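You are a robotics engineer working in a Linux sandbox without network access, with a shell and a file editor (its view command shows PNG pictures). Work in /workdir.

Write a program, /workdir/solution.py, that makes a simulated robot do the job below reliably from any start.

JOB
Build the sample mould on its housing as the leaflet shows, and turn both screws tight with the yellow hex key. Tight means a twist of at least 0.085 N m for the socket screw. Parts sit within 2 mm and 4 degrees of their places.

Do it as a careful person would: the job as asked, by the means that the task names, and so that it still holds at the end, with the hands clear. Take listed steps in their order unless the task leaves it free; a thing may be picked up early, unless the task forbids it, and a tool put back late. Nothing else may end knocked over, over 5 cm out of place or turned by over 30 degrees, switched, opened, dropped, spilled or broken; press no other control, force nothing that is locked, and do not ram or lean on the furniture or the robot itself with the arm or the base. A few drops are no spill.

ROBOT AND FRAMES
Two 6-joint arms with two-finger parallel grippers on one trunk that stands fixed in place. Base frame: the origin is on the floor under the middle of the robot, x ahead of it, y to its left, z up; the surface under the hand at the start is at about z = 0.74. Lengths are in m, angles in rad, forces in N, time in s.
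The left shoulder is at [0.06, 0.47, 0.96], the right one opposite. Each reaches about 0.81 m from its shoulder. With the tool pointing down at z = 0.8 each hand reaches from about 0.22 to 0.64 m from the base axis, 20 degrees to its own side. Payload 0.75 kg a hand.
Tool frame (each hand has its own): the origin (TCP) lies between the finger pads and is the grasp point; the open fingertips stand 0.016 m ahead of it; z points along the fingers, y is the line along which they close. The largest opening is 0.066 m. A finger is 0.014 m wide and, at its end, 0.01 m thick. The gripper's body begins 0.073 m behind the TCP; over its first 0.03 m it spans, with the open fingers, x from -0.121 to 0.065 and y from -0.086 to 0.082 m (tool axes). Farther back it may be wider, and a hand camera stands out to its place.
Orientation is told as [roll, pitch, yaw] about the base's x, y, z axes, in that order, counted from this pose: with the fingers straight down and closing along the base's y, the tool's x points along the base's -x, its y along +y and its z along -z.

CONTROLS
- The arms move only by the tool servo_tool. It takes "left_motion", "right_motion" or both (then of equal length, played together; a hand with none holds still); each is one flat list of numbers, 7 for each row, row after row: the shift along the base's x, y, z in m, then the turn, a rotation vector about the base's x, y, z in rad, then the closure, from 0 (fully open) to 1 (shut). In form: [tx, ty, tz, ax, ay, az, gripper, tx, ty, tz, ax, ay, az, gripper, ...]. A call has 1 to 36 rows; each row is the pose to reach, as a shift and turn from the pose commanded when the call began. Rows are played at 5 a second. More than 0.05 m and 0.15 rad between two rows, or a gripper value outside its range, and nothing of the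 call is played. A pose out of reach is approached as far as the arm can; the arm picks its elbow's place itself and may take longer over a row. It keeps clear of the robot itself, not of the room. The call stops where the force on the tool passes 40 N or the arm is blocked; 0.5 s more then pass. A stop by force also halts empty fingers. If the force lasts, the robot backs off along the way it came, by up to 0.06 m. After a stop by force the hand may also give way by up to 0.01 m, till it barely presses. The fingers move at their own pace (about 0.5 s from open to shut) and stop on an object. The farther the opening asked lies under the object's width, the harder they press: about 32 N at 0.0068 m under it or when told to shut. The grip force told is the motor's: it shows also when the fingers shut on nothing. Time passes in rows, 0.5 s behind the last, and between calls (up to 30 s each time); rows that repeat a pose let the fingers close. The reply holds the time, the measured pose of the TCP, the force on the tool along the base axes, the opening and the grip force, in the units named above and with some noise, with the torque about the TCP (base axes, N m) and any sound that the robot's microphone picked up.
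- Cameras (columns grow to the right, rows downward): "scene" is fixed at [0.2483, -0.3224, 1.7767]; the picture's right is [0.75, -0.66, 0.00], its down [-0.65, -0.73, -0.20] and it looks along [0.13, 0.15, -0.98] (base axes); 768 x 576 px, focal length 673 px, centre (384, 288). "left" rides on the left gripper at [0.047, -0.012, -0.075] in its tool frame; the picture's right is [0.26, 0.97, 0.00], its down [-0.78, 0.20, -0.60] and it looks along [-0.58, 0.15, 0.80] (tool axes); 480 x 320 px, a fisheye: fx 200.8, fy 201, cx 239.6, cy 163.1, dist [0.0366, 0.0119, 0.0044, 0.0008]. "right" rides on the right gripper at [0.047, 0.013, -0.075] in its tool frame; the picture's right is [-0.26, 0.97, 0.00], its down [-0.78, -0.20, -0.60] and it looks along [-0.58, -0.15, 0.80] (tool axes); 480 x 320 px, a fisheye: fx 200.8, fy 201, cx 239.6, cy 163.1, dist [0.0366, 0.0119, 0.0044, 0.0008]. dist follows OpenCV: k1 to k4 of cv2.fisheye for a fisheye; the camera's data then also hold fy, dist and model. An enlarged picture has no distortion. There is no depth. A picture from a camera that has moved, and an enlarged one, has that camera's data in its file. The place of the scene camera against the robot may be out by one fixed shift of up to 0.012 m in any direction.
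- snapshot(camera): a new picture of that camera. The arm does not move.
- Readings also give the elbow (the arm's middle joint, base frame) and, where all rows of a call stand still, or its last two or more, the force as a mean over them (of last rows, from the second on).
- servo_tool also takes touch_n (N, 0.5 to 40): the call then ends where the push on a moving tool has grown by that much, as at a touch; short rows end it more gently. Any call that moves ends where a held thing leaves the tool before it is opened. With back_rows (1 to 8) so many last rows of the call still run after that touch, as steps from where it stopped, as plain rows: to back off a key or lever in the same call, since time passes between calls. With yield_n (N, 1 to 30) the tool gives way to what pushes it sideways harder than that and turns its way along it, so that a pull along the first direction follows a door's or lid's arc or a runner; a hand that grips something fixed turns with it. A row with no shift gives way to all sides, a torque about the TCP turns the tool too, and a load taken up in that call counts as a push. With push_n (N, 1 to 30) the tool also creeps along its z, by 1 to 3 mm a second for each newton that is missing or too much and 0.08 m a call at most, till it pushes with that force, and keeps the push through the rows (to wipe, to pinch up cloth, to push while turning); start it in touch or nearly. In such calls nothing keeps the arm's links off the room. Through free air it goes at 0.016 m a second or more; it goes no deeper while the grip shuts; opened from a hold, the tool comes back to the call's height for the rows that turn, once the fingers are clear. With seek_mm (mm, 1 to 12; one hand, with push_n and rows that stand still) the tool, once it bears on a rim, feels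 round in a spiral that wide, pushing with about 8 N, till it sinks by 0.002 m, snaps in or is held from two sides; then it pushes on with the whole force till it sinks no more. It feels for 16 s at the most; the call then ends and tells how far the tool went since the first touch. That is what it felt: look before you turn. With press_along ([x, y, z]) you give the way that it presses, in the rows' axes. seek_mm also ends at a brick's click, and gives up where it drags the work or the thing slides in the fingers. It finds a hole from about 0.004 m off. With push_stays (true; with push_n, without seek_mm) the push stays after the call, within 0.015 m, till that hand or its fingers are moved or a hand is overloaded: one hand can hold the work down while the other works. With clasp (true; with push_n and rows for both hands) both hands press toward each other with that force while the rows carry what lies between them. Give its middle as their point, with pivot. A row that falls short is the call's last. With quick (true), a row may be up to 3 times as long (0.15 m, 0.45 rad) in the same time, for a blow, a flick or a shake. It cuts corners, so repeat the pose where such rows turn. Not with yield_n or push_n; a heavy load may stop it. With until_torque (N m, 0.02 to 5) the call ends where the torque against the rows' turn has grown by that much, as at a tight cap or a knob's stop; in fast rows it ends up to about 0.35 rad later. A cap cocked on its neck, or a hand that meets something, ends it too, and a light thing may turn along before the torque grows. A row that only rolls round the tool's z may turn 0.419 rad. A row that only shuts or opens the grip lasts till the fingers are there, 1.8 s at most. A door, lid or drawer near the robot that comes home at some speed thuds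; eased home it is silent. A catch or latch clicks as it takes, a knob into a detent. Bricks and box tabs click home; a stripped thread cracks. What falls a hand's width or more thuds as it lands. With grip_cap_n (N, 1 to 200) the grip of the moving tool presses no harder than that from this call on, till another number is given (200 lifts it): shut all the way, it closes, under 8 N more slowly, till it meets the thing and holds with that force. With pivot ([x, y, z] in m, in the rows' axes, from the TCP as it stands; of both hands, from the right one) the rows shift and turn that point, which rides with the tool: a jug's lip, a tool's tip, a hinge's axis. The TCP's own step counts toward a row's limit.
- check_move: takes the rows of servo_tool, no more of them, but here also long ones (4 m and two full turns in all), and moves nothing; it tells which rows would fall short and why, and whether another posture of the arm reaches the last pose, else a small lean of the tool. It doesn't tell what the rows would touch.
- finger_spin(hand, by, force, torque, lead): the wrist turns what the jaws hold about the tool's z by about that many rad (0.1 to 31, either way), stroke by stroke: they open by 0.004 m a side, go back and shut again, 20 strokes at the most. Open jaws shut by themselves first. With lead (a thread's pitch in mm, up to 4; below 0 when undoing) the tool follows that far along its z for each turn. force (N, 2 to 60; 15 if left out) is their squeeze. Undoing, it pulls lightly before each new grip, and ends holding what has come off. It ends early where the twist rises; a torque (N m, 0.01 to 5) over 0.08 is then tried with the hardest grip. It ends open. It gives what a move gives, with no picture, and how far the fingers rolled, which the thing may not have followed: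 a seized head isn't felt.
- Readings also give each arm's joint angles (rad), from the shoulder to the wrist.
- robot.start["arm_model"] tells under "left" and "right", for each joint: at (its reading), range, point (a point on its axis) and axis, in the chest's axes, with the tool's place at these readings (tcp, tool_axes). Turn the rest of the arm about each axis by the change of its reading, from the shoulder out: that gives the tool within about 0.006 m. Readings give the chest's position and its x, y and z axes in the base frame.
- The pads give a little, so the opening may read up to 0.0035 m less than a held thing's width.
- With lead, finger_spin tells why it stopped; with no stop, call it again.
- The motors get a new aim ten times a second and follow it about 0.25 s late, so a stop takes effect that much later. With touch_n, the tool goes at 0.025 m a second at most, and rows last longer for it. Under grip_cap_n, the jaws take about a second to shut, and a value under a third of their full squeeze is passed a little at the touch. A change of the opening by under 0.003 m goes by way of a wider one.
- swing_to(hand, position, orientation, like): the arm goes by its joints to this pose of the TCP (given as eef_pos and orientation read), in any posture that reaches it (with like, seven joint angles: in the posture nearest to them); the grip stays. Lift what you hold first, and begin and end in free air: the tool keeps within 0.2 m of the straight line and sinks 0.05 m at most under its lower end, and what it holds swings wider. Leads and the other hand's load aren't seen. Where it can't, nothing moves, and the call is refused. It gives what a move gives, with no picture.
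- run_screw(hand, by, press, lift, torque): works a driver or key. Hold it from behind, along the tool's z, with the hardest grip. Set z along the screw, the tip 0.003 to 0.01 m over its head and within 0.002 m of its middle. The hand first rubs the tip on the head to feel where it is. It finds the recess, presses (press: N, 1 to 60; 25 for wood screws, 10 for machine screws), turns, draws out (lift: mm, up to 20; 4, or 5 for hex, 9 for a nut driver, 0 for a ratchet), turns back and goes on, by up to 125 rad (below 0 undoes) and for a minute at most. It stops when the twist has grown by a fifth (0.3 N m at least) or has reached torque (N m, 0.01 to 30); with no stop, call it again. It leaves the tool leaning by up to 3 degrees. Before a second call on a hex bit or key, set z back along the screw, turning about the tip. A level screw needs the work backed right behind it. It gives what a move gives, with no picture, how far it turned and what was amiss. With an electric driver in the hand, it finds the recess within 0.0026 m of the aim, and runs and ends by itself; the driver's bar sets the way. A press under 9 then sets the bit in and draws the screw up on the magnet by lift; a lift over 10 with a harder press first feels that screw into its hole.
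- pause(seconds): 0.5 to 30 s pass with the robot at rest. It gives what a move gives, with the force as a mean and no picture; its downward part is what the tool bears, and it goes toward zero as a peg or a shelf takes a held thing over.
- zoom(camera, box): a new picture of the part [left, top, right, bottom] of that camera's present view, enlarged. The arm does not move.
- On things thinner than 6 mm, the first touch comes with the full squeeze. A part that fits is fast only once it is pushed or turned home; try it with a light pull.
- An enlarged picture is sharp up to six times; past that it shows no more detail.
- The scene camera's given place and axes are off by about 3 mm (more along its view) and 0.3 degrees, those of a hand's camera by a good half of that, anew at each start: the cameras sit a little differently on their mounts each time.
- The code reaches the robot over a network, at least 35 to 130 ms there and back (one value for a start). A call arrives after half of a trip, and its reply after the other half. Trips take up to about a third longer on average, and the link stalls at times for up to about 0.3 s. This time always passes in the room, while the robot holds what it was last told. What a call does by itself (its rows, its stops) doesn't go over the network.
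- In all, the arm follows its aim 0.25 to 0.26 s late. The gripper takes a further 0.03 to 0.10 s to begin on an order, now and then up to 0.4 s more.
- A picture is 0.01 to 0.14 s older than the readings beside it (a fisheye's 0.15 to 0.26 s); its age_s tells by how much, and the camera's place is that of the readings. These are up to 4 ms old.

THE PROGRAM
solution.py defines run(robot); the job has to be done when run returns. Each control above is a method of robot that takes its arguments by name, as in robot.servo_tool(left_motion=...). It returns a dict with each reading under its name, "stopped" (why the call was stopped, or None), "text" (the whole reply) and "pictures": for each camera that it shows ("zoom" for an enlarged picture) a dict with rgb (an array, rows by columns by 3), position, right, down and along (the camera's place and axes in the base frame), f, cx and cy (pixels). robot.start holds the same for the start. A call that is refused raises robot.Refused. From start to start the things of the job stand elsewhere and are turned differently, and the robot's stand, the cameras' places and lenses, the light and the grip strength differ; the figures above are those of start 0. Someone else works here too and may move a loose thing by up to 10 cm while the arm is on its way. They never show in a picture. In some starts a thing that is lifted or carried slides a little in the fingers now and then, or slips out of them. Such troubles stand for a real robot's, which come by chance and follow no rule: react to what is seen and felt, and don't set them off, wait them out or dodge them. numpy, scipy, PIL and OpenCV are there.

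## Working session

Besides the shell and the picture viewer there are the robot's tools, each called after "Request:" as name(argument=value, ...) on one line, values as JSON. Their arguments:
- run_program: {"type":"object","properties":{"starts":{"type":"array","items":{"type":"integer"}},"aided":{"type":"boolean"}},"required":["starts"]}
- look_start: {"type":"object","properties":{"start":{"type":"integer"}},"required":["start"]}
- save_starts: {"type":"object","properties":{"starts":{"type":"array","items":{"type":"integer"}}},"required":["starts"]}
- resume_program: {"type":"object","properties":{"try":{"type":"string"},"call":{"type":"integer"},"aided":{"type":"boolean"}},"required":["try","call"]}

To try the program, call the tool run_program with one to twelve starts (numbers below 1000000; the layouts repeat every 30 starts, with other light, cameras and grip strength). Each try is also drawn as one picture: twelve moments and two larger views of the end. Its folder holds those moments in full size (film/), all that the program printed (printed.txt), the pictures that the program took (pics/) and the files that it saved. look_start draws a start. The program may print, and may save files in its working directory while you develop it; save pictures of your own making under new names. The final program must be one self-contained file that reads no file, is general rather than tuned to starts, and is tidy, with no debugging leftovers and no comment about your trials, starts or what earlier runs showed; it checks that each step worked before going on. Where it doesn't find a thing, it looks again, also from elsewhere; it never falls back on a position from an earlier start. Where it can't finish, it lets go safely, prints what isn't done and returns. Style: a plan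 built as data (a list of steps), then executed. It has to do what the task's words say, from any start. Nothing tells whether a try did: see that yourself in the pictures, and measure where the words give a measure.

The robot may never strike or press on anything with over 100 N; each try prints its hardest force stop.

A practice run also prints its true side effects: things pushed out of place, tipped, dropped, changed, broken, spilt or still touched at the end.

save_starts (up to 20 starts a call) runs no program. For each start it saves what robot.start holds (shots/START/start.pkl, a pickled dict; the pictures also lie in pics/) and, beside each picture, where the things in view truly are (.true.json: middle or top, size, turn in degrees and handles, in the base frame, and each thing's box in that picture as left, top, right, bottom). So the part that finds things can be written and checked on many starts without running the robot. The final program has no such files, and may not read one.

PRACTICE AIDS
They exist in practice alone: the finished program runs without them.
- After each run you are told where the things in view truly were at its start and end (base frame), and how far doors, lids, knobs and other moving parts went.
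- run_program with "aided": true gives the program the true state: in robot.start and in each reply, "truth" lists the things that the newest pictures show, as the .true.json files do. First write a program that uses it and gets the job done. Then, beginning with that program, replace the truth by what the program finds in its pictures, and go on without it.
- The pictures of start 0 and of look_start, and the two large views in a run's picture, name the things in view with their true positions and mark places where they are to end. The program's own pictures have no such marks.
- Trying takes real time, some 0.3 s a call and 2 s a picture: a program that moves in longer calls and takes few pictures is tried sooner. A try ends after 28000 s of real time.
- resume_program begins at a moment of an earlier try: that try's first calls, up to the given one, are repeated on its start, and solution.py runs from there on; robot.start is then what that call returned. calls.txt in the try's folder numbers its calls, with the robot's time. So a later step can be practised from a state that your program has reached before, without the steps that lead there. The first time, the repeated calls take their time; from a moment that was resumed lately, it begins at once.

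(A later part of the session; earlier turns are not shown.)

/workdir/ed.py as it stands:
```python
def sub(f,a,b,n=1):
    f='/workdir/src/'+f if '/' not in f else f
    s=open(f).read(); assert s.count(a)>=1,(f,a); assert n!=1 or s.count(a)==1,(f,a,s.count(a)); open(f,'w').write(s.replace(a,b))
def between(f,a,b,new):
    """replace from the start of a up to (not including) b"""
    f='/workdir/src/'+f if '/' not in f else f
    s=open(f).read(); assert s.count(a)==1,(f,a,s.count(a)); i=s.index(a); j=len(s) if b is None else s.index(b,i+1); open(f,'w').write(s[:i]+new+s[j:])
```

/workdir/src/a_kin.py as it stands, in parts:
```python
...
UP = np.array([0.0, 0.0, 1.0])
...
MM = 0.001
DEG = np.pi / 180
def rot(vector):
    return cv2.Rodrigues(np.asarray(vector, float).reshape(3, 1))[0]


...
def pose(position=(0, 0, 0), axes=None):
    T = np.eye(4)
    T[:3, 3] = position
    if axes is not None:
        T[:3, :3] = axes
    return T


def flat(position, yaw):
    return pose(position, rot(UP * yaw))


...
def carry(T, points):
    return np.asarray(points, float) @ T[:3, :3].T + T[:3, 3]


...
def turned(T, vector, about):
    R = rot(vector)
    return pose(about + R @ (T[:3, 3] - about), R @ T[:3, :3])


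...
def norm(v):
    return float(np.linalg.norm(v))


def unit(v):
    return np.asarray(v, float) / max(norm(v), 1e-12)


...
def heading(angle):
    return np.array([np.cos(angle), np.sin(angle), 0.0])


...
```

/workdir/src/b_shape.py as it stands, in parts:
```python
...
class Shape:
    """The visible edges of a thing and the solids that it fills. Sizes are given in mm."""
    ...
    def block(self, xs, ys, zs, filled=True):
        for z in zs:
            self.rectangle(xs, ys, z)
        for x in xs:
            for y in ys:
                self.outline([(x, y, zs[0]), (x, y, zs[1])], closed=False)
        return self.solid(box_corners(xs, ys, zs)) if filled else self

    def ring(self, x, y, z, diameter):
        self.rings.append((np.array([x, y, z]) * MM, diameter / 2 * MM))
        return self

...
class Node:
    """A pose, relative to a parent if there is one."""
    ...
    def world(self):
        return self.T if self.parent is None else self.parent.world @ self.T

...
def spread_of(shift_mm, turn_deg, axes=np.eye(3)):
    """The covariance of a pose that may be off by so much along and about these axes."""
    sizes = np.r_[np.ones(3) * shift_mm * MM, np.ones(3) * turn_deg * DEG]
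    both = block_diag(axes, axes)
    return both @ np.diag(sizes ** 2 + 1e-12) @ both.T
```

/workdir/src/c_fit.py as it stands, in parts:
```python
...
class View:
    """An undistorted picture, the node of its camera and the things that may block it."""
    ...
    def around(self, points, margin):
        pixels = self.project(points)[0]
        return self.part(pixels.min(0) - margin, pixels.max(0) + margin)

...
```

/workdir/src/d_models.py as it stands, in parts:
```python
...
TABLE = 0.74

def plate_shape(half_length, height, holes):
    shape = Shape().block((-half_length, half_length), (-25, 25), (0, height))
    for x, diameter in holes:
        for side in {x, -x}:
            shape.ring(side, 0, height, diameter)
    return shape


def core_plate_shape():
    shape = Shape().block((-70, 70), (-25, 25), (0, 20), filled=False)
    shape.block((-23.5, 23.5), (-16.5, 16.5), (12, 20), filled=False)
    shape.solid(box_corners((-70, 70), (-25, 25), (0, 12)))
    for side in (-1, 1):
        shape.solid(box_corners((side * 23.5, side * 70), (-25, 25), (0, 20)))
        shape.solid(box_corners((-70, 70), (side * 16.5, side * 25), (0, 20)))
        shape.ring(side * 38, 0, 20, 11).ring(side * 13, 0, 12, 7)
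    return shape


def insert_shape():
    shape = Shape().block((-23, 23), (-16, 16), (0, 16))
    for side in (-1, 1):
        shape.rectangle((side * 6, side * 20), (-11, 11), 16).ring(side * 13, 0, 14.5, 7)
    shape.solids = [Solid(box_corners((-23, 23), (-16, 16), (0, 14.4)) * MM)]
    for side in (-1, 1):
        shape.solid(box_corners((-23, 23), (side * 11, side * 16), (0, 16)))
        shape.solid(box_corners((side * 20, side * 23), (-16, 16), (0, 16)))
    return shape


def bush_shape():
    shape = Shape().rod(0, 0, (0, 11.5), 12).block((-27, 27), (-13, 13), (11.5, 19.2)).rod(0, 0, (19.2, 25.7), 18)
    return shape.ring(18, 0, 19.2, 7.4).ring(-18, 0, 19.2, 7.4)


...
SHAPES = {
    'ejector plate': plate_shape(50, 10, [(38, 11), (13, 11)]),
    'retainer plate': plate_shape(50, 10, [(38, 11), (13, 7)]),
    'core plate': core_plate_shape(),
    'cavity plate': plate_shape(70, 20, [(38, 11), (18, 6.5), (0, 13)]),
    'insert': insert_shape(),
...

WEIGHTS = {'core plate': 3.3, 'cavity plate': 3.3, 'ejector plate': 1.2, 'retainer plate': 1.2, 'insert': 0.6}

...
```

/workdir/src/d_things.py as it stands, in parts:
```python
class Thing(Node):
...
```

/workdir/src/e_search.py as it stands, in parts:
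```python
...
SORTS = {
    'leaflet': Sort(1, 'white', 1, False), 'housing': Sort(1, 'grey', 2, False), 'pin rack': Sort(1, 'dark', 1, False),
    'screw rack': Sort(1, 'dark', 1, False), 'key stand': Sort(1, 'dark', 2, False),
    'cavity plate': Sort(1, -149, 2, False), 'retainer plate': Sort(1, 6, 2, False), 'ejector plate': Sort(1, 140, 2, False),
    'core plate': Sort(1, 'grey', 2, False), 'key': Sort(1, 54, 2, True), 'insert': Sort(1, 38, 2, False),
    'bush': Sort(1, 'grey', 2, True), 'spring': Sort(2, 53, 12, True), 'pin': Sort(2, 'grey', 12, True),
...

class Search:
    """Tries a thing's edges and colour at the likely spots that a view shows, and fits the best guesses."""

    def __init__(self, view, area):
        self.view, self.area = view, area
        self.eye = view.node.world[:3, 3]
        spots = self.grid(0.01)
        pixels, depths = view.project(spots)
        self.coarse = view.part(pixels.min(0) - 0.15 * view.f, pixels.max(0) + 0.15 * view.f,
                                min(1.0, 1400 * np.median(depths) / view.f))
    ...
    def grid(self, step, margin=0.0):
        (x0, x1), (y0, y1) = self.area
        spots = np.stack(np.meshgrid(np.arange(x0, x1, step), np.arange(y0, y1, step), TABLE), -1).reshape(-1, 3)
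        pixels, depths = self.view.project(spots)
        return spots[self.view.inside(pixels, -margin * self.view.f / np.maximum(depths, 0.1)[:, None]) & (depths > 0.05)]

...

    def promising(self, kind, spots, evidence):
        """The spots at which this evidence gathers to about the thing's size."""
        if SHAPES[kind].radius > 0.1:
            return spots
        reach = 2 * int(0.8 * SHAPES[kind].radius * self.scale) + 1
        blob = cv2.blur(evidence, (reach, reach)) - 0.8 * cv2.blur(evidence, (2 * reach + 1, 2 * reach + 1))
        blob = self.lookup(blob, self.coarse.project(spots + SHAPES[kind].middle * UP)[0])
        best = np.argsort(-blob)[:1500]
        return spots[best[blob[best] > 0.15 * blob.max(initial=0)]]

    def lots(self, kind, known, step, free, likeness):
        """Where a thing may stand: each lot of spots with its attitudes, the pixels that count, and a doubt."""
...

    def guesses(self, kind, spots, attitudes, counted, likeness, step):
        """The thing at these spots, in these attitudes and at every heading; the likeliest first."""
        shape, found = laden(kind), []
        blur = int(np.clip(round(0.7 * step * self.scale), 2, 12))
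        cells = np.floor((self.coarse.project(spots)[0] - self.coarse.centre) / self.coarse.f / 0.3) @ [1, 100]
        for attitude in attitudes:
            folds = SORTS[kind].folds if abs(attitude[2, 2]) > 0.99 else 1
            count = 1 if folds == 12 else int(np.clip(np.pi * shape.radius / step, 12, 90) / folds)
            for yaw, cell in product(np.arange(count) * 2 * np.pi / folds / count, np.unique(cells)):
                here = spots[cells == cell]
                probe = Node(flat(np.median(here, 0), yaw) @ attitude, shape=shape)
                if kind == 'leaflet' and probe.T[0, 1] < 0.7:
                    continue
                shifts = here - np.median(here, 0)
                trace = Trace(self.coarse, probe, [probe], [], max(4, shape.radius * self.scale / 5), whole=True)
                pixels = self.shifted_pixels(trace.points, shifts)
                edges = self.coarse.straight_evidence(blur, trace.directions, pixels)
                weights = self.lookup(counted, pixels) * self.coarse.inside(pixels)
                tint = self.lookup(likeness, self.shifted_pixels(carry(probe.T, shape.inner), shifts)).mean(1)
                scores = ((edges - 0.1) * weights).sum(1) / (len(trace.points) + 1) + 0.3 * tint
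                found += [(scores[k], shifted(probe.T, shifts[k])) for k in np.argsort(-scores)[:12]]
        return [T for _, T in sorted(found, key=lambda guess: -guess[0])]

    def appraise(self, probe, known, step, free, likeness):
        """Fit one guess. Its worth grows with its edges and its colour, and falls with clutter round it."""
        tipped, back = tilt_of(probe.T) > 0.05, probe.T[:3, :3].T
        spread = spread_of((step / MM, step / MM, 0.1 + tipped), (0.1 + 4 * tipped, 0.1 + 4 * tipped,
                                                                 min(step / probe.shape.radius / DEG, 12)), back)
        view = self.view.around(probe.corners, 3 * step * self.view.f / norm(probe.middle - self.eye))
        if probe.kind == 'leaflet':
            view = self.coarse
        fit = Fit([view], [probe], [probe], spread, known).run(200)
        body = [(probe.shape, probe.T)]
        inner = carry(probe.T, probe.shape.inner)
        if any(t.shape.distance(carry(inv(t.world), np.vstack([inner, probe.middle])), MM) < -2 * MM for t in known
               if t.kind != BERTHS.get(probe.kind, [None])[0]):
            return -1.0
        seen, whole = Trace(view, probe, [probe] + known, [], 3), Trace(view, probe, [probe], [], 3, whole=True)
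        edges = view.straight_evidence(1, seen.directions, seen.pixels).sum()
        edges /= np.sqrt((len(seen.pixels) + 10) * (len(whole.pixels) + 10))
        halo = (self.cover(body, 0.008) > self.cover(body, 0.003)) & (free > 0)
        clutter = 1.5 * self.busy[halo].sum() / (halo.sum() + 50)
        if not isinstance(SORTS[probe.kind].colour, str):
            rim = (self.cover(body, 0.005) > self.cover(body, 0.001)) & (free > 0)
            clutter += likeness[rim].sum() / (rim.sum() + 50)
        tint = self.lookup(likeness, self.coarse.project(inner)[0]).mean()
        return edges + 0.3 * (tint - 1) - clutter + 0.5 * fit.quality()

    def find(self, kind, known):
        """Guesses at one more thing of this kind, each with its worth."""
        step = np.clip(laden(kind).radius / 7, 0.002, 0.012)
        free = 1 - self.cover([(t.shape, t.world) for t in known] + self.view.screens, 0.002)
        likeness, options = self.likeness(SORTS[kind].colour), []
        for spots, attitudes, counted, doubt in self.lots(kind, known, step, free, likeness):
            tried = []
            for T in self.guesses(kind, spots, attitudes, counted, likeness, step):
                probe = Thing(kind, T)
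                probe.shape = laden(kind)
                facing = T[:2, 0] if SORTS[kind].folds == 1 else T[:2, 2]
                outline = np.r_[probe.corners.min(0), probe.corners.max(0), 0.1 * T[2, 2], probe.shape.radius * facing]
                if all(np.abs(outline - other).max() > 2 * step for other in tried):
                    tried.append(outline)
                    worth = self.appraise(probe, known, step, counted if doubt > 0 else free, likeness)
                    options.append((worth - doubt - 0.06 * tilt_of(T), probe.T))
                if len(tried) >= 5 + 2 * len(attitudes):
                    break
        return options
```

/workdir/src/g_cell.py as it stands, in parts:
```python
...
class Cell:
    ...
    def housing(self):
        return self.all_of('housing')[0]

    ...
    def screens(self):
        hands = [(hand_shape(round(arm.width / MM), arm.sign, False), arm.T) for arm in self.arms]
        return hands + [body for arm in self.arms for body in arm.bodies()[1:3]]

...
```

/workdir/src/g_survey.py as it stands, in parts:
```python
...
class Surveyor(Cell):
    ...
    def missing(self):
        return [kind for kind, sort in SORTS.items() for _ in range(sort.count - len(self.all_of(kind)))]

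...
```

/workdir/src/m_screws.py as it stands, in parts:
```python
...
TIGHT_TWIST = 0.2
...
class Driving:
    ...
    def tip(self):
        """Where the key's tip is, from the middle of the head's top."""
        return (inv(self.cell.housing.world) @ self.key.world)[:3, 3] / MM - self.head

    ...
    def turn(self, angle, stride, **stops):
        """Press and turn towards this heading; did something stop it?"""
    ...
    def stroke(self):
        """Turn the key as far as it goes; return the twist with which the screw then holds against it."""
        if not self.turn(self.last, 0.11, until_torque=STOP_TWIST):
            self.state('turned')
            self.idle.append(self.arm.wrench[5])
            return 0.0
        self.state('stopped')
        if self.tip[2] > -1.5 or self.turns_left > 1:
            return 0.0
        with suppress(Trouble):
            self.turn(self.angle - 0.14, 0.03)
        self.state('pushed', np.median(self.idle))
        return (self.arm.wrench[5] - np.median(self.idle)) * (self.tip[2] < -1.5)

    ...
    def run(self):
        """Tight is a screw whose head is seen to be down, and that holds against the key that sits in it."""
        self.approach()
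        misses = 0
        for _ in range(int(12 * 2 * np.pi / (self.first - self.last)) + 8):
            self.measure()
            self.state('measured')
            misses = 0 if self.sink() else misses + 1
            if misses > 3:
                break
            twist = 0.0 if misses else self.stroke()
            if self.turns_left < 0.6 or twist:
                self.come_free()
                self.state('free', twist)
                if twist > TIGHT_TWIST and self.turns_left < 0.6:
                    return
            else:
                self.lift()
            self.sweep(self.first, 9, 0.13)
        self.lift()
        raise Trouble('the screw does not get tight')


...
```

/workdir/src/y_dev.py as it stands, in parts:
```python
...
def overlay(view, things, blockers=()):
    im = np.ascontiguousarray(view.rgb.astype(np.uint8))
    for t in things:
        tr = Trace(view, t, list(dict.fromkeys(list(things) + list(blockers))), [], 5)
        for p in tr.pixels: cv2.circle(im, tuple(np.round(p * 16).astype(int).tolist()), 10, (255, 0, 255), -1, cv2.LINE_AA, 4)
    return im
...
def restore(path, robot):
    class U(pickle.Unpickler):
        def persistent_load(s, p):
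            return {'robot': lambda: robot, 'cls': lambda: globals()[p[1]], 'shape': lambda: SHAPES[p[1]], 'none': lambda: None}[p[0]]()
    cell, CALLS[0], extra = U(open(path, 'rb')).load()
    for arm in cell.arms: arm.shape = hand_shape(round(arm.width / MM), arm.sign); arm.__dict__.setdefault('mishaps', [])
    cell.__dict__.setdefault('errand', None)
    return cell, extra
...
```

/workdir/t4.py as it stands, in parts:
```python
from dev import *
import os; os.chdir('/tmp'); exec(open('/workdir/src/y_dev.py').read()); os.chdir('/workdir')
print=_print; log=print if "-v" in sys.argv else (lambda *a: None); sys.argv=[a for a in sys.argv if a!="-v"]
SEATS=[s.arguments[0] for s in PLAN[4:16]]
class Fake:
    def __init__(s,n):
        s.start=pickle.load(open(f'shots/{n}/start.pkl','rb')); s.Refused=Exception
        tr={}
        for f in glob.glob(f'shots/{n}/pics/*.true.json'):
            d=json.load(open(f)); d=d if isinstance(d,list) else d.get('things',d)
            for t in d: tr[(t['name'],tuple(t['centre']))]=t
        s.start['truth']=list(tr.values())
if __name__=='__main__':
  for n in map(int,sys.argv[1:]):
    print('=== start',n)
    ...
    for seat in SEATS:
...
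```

```bash
cd /workdir && cp -r src src_029 && cat > /tmp/p2.py <<'E'
from ed import *
# holds
between('m_screws.py',"        if self.tip[2] > -1.5 or self.turns_left > 1:","        with suppress(Trouble):\n            self.turn(self.angle - 0.14",'''        if self.tip[2] > -1.5 or self.turns_left > 1.5:
            return 0.0
''')
sub('m_screws.py',"        misses = 0\n        for _","        misses = holds = 0\n        for _")
sub('m_screws.py',"""                if twist > TIGHT_TWIST and self.turns_left < 0.6:
                    return
""","""                holds += twist > TIGHT_TWIST
                if holds > (self.turns_left > 0.6):
                    return
""")
# models
between('d_models.py',"def plate_shape","def core_plate_shape",'''def plate_shape(half_length, height, holes, pits=()):
    shape = Shape().block((-half_length, half_length), (-25, 25), (0, height))
    for (x, diameter), z in [*product(holes, (0, height)), *product(pits, (height,))]:
        for side in {x, -x}:
            shape.ring(side, 0, z, diameter)
    return shape


''')
sub('d_models.py',"shape.ring(side * 38, 0, 20, 11).ring(side * 13, 0, 12, 7)","shape.ring(side * 38, 0, 20, 11).ring(side * 13, 0, 12, 7).ring(side * 38, 0, 0, 11).ring(side * 13, 0, 0, 7)")
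sub('d_models.py',".ring(side * 13, 0, 14.5, 7)",".ring(side * 13, 0, 14.5, 7).ring(side * 13, 0, 0, 7)")
sub('d_models.py',"    return shape.ring(18, 0, 19.2, 7.4).ring(-18, 0, 19.2, 7.4)\n","    for x, z in product((-18, 18), (11.5, 19.2)):\n        shape.ring(x, 0, z, 7.4)\n    return shape\n")
sub('d_models.py',"plate_shape(50, 10, [(38, 11), (13, 11)])","plate_shape(50, 10, [(38, 11)], [(13, 11)])")
sub('d_models.py',"plate_shape(70, 20, [(38, 11), (18, 6.5), (0, 13)])","plate_shape(70, 20, [(38, 11)], [(18, 6.5), (0, 13)])")
sub('d_models.py',"WEIGHTS = {","""# The parts that may tumble into any attitude, and the height at which their outline is much the same either way up.
BLOCKS = {'ejector plate': 5, 'retainer plate': 5, 'core plate': 10, 'cavity plate': 10, 'insert': 8, 'bush': 15.35}
WEIGHTS = {""")
# search
sub('e_search.py','''class Search:
''','''def grounded(kind, turn):
    """The pose in which a thing, turned so, touches the level, with its middle over the origin."""
    shape, R = SHAPES[kind], rot(turn)
    return pose(-UP * ((shape.corners - shape.middle) @ R[2]).min() - R @ shape.middle, R)


def leanings_of(kind):
    """The attitudes of a part that has fallen."""
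    return [grounded(kind, heading(k * np.pi / count) * tilt * DEG)
            for tilt, count in ((12, 3), (24, 4), (36, 6), (52, 4), (70, 4), (90, 2), (180, 1)) for k in range(count)]


def flip_of(kind):
    return turned(np.eye(4), (np.pi, 0, 0), UP * BLOCKS[kind] * MM)


def askew(thing, eye, across, along, turn):
    """The spread of a part that may be off by so many mm across and along the line of sight, and turned any way."""
    ray = thing.world[:3, :3].T @ unit(thing.middle - eye)
    return spread_of(across, turn) + np.outer(np.r_[ray, 0, 0, 0], np.r_[ray, 0, 0, 0]) * (along * MM) ** 2


class Search:
''')
sub('e_search.py','''    def promising(self, kind, spots, evidence):''','''    def along_rays(self, spots, rise):
        return spots + (self.eye - spots) * rise / (self.eye[2] - spots[:, 2:])

    def promising(self, kind, spots, evidence, most=1500):''')
sub('e_search.py',"np.argsort(-blob)[:1500]","np.argsort(-blob)[:most]")
sub('e_search.py','''    def guesses(self, kind, spots''','''    def fallen_lots(self, kind, known, step, free, likeness):
        """Where a part may have fallen: anywhere, and also onto the housing."""
        evidence = likeness * (self.busy * free if SORTS[kind].colour == 'grey' else 1)
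        spots = self.promising(kind, self.grid(step), evidence, 150)
        perches = self.along_rays(spots, 0.05)
        near = [np.linalg.norm(perches - t.middle, axis=1) < 0.09 for t in known if t.kind == 'housing']
        yield np.vstack([spots] + [perches[which] for which in near]), leanings_of(kind), np.ones_like(free), 0.1

    def guesses(self, kind, spots''')
between('e_search.py',"            for yaw, cell in product(np.arange(count)","                if kind == 'leaflet' and probe","""            rise = (carry(attitude, shape.middle) - shape.middle)[2]
            feet = self.along_rays(spots, rise) - UP * rise
            for yaw, cell in product(np.arange(count) * 2 * np.pi / folds / count, np.unique(cells)):
                here = feet[cells == cell]
                probe = Node(flat(np.median(here, 0), yaw) @ attitude, shape=shape)
""")
sub('e_search.py',"def appraise(self, probe, known, step, free, likeness):","def appraise(self, probe, known, step, free, likeness, fallen):")
sub('e_search.py',"""        view = self.view.around(probe.corners, 3""","""        if fallen:
            spread = askew(probe, self.eye, step / MM, 15, 8)
        view = self.view.around(probe.corners, 3""")
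sub('e_search.py',".run(200)\n",".run(1000 if fallen else 200)\n")
sub('e_search.py',"""MM) < -2 * MM for t in known
               if t.kind""","""MM) < -2 * MM for t in known
               if not fallen and t.kind""")
sub('e_search.py',"def find(self, kind, known):","def find(self, kind, known, fallen=False):")
sub('e_search.py',"in self.lots(kind, known, step, free, likeness):","in (self.fallen_lots if fallen else self.lots)(kind, known, step, free, likeness):")
sub('e_search.py',"counted if doubt > 0 else free, likeness)","counted if doubt > 0 and not fallen else free, likeness, fallen)")
sub('e_search.py',"if len(tried) >= 5 + 2 * len(attitudes):","if len(tried) >= min(5 + 2 * len(attitudes), 20):")
E
python3 /tmp/p2.py && cat > s6.py <<'E'
from t4 import *
run=sys.argv[1]; kind=sys.argv[2]; ims=[]
for n in sys.argv[3:]:
    cell,e=restore(f'/workdir/runs/{run}/ck_seek{n}.pkl',Fake(0))
    for t in cell.things: t.shape=SHAPES[t.kind]
    v=View(dict(rgb=e['rgb'],f=e['f'],cx=e['centre'][0]+.5,cy=e['centre'][1]+.5),e['node'],cell.screens())
    s=Search(v,cell.area if e['area'] is None else e['area']); t0=time.process_time()
    o=sorted(s.find(kind,cell.things,True),key=lambda o:-o[0])
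    print(n,cell.missing(),f'cpu {time.process_time()-t0:.1f}')
    for w,T in o[:5]: print('  ',round(w,2),np.round(carry(T,SHAPES[kind].middle),3),'normal',np.round(T[:3,2],2),'x',np.round(T[:3,0],2),'low',round((carry(T,SHAPES[kind].corners)[:,2].min()-TABLE)/MM,1))
    if o:
        t=Thing(kind,o[0][1]); vv=v.around(t.corners,60); im=overlay(vv,[t],cell.things); ims.append(cv2.resize(im,(500,int(500*im.shape[0]/im.shape[1]))))
h=max(i.shape[0] for i in ims); Image.fromarray(np.hstack([np.pad(i,((0,h-i.shape[0]),(0,0),(0,0))) for i in ims])).save('v/a.png')
E
OMP_NUM_THREADS=1 python3 s6.py 029_start31 'ejector plate' 104 107 119 148; cp v/a.png v/b.png;  OMP_NUM_THREADS=1 python3 s6.py 029_start36 'ejector plate' 85 88 91
```

```text
104 ['ejector plate'] cpu 8.9
   1.1 [ 0.331 -0.125  0.753] normal [-0.35  0.08  0.93] x [-0.23 -0.97 -0.  ] low -1.0
   1.09 [ 0.331 -0.125  0.753] normal [-0.35  0.08  0.93] x [0.23 0.97 0.  ] low -0.7
   1.09 [ 0.331 -0.125  0.753] normal [-0.35  0.08  0.93] x [-0.23 -0.97 -0.  ] low -0.8
   1.09 [ 0.331 -0.125  0.753] normal [-0.35  0.08  0.93] x [-0.23 -0.97 -0.  ] low -0.9
   1.08 [ 0.331 -0.125  0.753] normal [-0.35  0.08  0.93] x [0.23 0.97 0.  ] low -0.6
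107 ['ejector plate'] cpu 9.9
   0.97 [ 0.331 -0.125  0.752] normal [-0.35  0.08  0.93] x [-0.23 -0.97 -0.  ] low -1.4
   0.96 [ 0.331 -0.125  0.752] normal [-0.35  0.08  0.93] x [-0.23 -0.97 -0.01] low -1.5
   0.8 [ 0.331 -0.125  0.752] normal [ 0.34 -0.08 -0.94] x [0.23 0.97 0.  ] low -1.5
   0.52 [ 0.333 -0.151  0.787] normal [-0.8   0.19  0.57] x [-0.24  0.77 -0.59] low 0.3
   0.44 [ 0.332 -0.133  0.779] normal [-0.8   0.19  0.58] x [-0.26  0.75 -0.61] low -8.1
119 ['ejector plate'] cpu 7.3
   -0.19 [ 0.352 -0.159  0.748] normal [-0.4   0.11  0.91] x [-0.88  0.21 -0.42] low -18.0
   -0.26 [ 0.348 -0.173  0.77 ] normal [-0.48  0.5   0.72] x [-0.66  0.34 -0.67] low -11.6
   -0.28 [ 0.354 -0.142  0.738] normal [-0.14  0.12  0.98] x [-0.96 -0.26 -0.11] low -16.2
   -0.29 [ 0.354 -0.142  0.736] normal [-0.26  0.2   0.94] x [-0.96 -0.19 -0.22] low -25.6
   -0.32 [ 0.354 -0.17   0.744] normal [-0.61  0.71  0.35] x [-0.75 -0.66  0.03] low -22.5
148 ['ejector plate'] cpu 11.5
   0.41 [ 0.405 -0.212  0.789] normal [-0.65  0.16  0.75] x [-0.52  0.62 -0.58] low 8.3
   0.32 [ 0.36  -0.177  0.789] normal [-0.57  0.13  0.81] x [-0.76  0.3  -0.58] low 14.3
   0.15 [ 0.396 -0.169  0.762] normal [-0.34  0.44  0.83] x [-0.39  0.74 -0.55] low -12.0
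   0.12 [ 0.394 -0.211  0.796] normal [-0.62  0.14  0.77] x [-0.6   0.56 -0.58] low 16.7
   0.1 [ 0.397 -0.221  0.801] normal [-0.61  0.15  0.78] x [-0.64  0.49 -0.59] low 22.2
85 ['ejector plate'] cpu 12.0
   0.87 [ 0.466 -0.126  0.752] normal [ 0.13  0.09 -0.99] x [-0.72  0.69 -0.03] low 1.8
   0.79 [ 0.466 -0.126  0.752] normal [-0.13 -0.08  0.99] x [-0.72  0.69 -0.03] low 1.7
   0.78 [ 0.466 -0.127  0.752] normal [-0.18 -0.03  0.98] x [-0.71  0.7  -0.11] low -1.7
   0.77 [ 0.466 -0.127  0.753] normal [-0.19 -0.03  0.98] x [-0.71  0.7  -0.11] low -1.8
   0.74 [ 0.466 -0.127  0.753] normal [-0.21 -0.06  0.98] x [-0.71  0.7  -0.11] low -2.6
88 ['ejector plate'] cpu 9.6
   0.65 [ 0.465 -0.127  0.755] normal [ 0.19 -0.   -0.98] x [-0.7   0.7  -0.14] low -0.1
   0.38 [ 0.436 -0.148  0.759] normal [0.44 0.58 0.69] x [ 0.88 -0.11 -0.47] low -21.7
   0.38 [ 0.446 -0.136  0.742] normal [0.44 0.58 0.69] x [ 0.42  0.54 -0.73] low -37.5
   0.38 [ 0.45  -0.15   0.752] normal [0.44 0.58 0.69] x [ 0.89 -0.39 -0.24] low -20.9
   0.36 [ 0.454 -0.143  0.744] normal [0.44 0.58 0.69] x [-0.62  0.75 -0.24] low -28.8
91 ['ejector plate'] cpu 16.9
   0.8 [ 0.465 -0.127  0.755] normal [ 0.18 -0.   -0.98] x [-0.71  0.69 -0.13] low 0.7
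   0.73 [ 0.465 -0.127  0.755] normal [-0.18  0.    0.98] x [-0.71  0.7  -0.13] low 0.7
   0.73 [ 0.465 -0.127  0.755] normal [-0.18 -0.    0.98] x [ 0.71 -0.69  0.12] low 0.8
   0.72 [ 0.465 -0.127  0.755] normal [-0.18  0.01  0.98] x [-0.7   0.7  -0.13] low 0.6
   0.72 [ 0.465 -0.127  0.755] normal [-0.18  0.    0.98] x [-0.71  0.7  -0.13] low 0.6
```

```bash
cd /workdir && python3 -c "
from PIL import Image
a,b=Image.open('v/b.png'),Image.open('v/a.png'); im=Image.new('RGB',(max(a.width,b.width),a.height+b.height)); im.paste(a,(0,0)); im.paste(b,(0,a.height)); im=im.resize((im.width*3//4,im.height*3//4)); im.save('v/c.png')"
```

```text
(no output)
```

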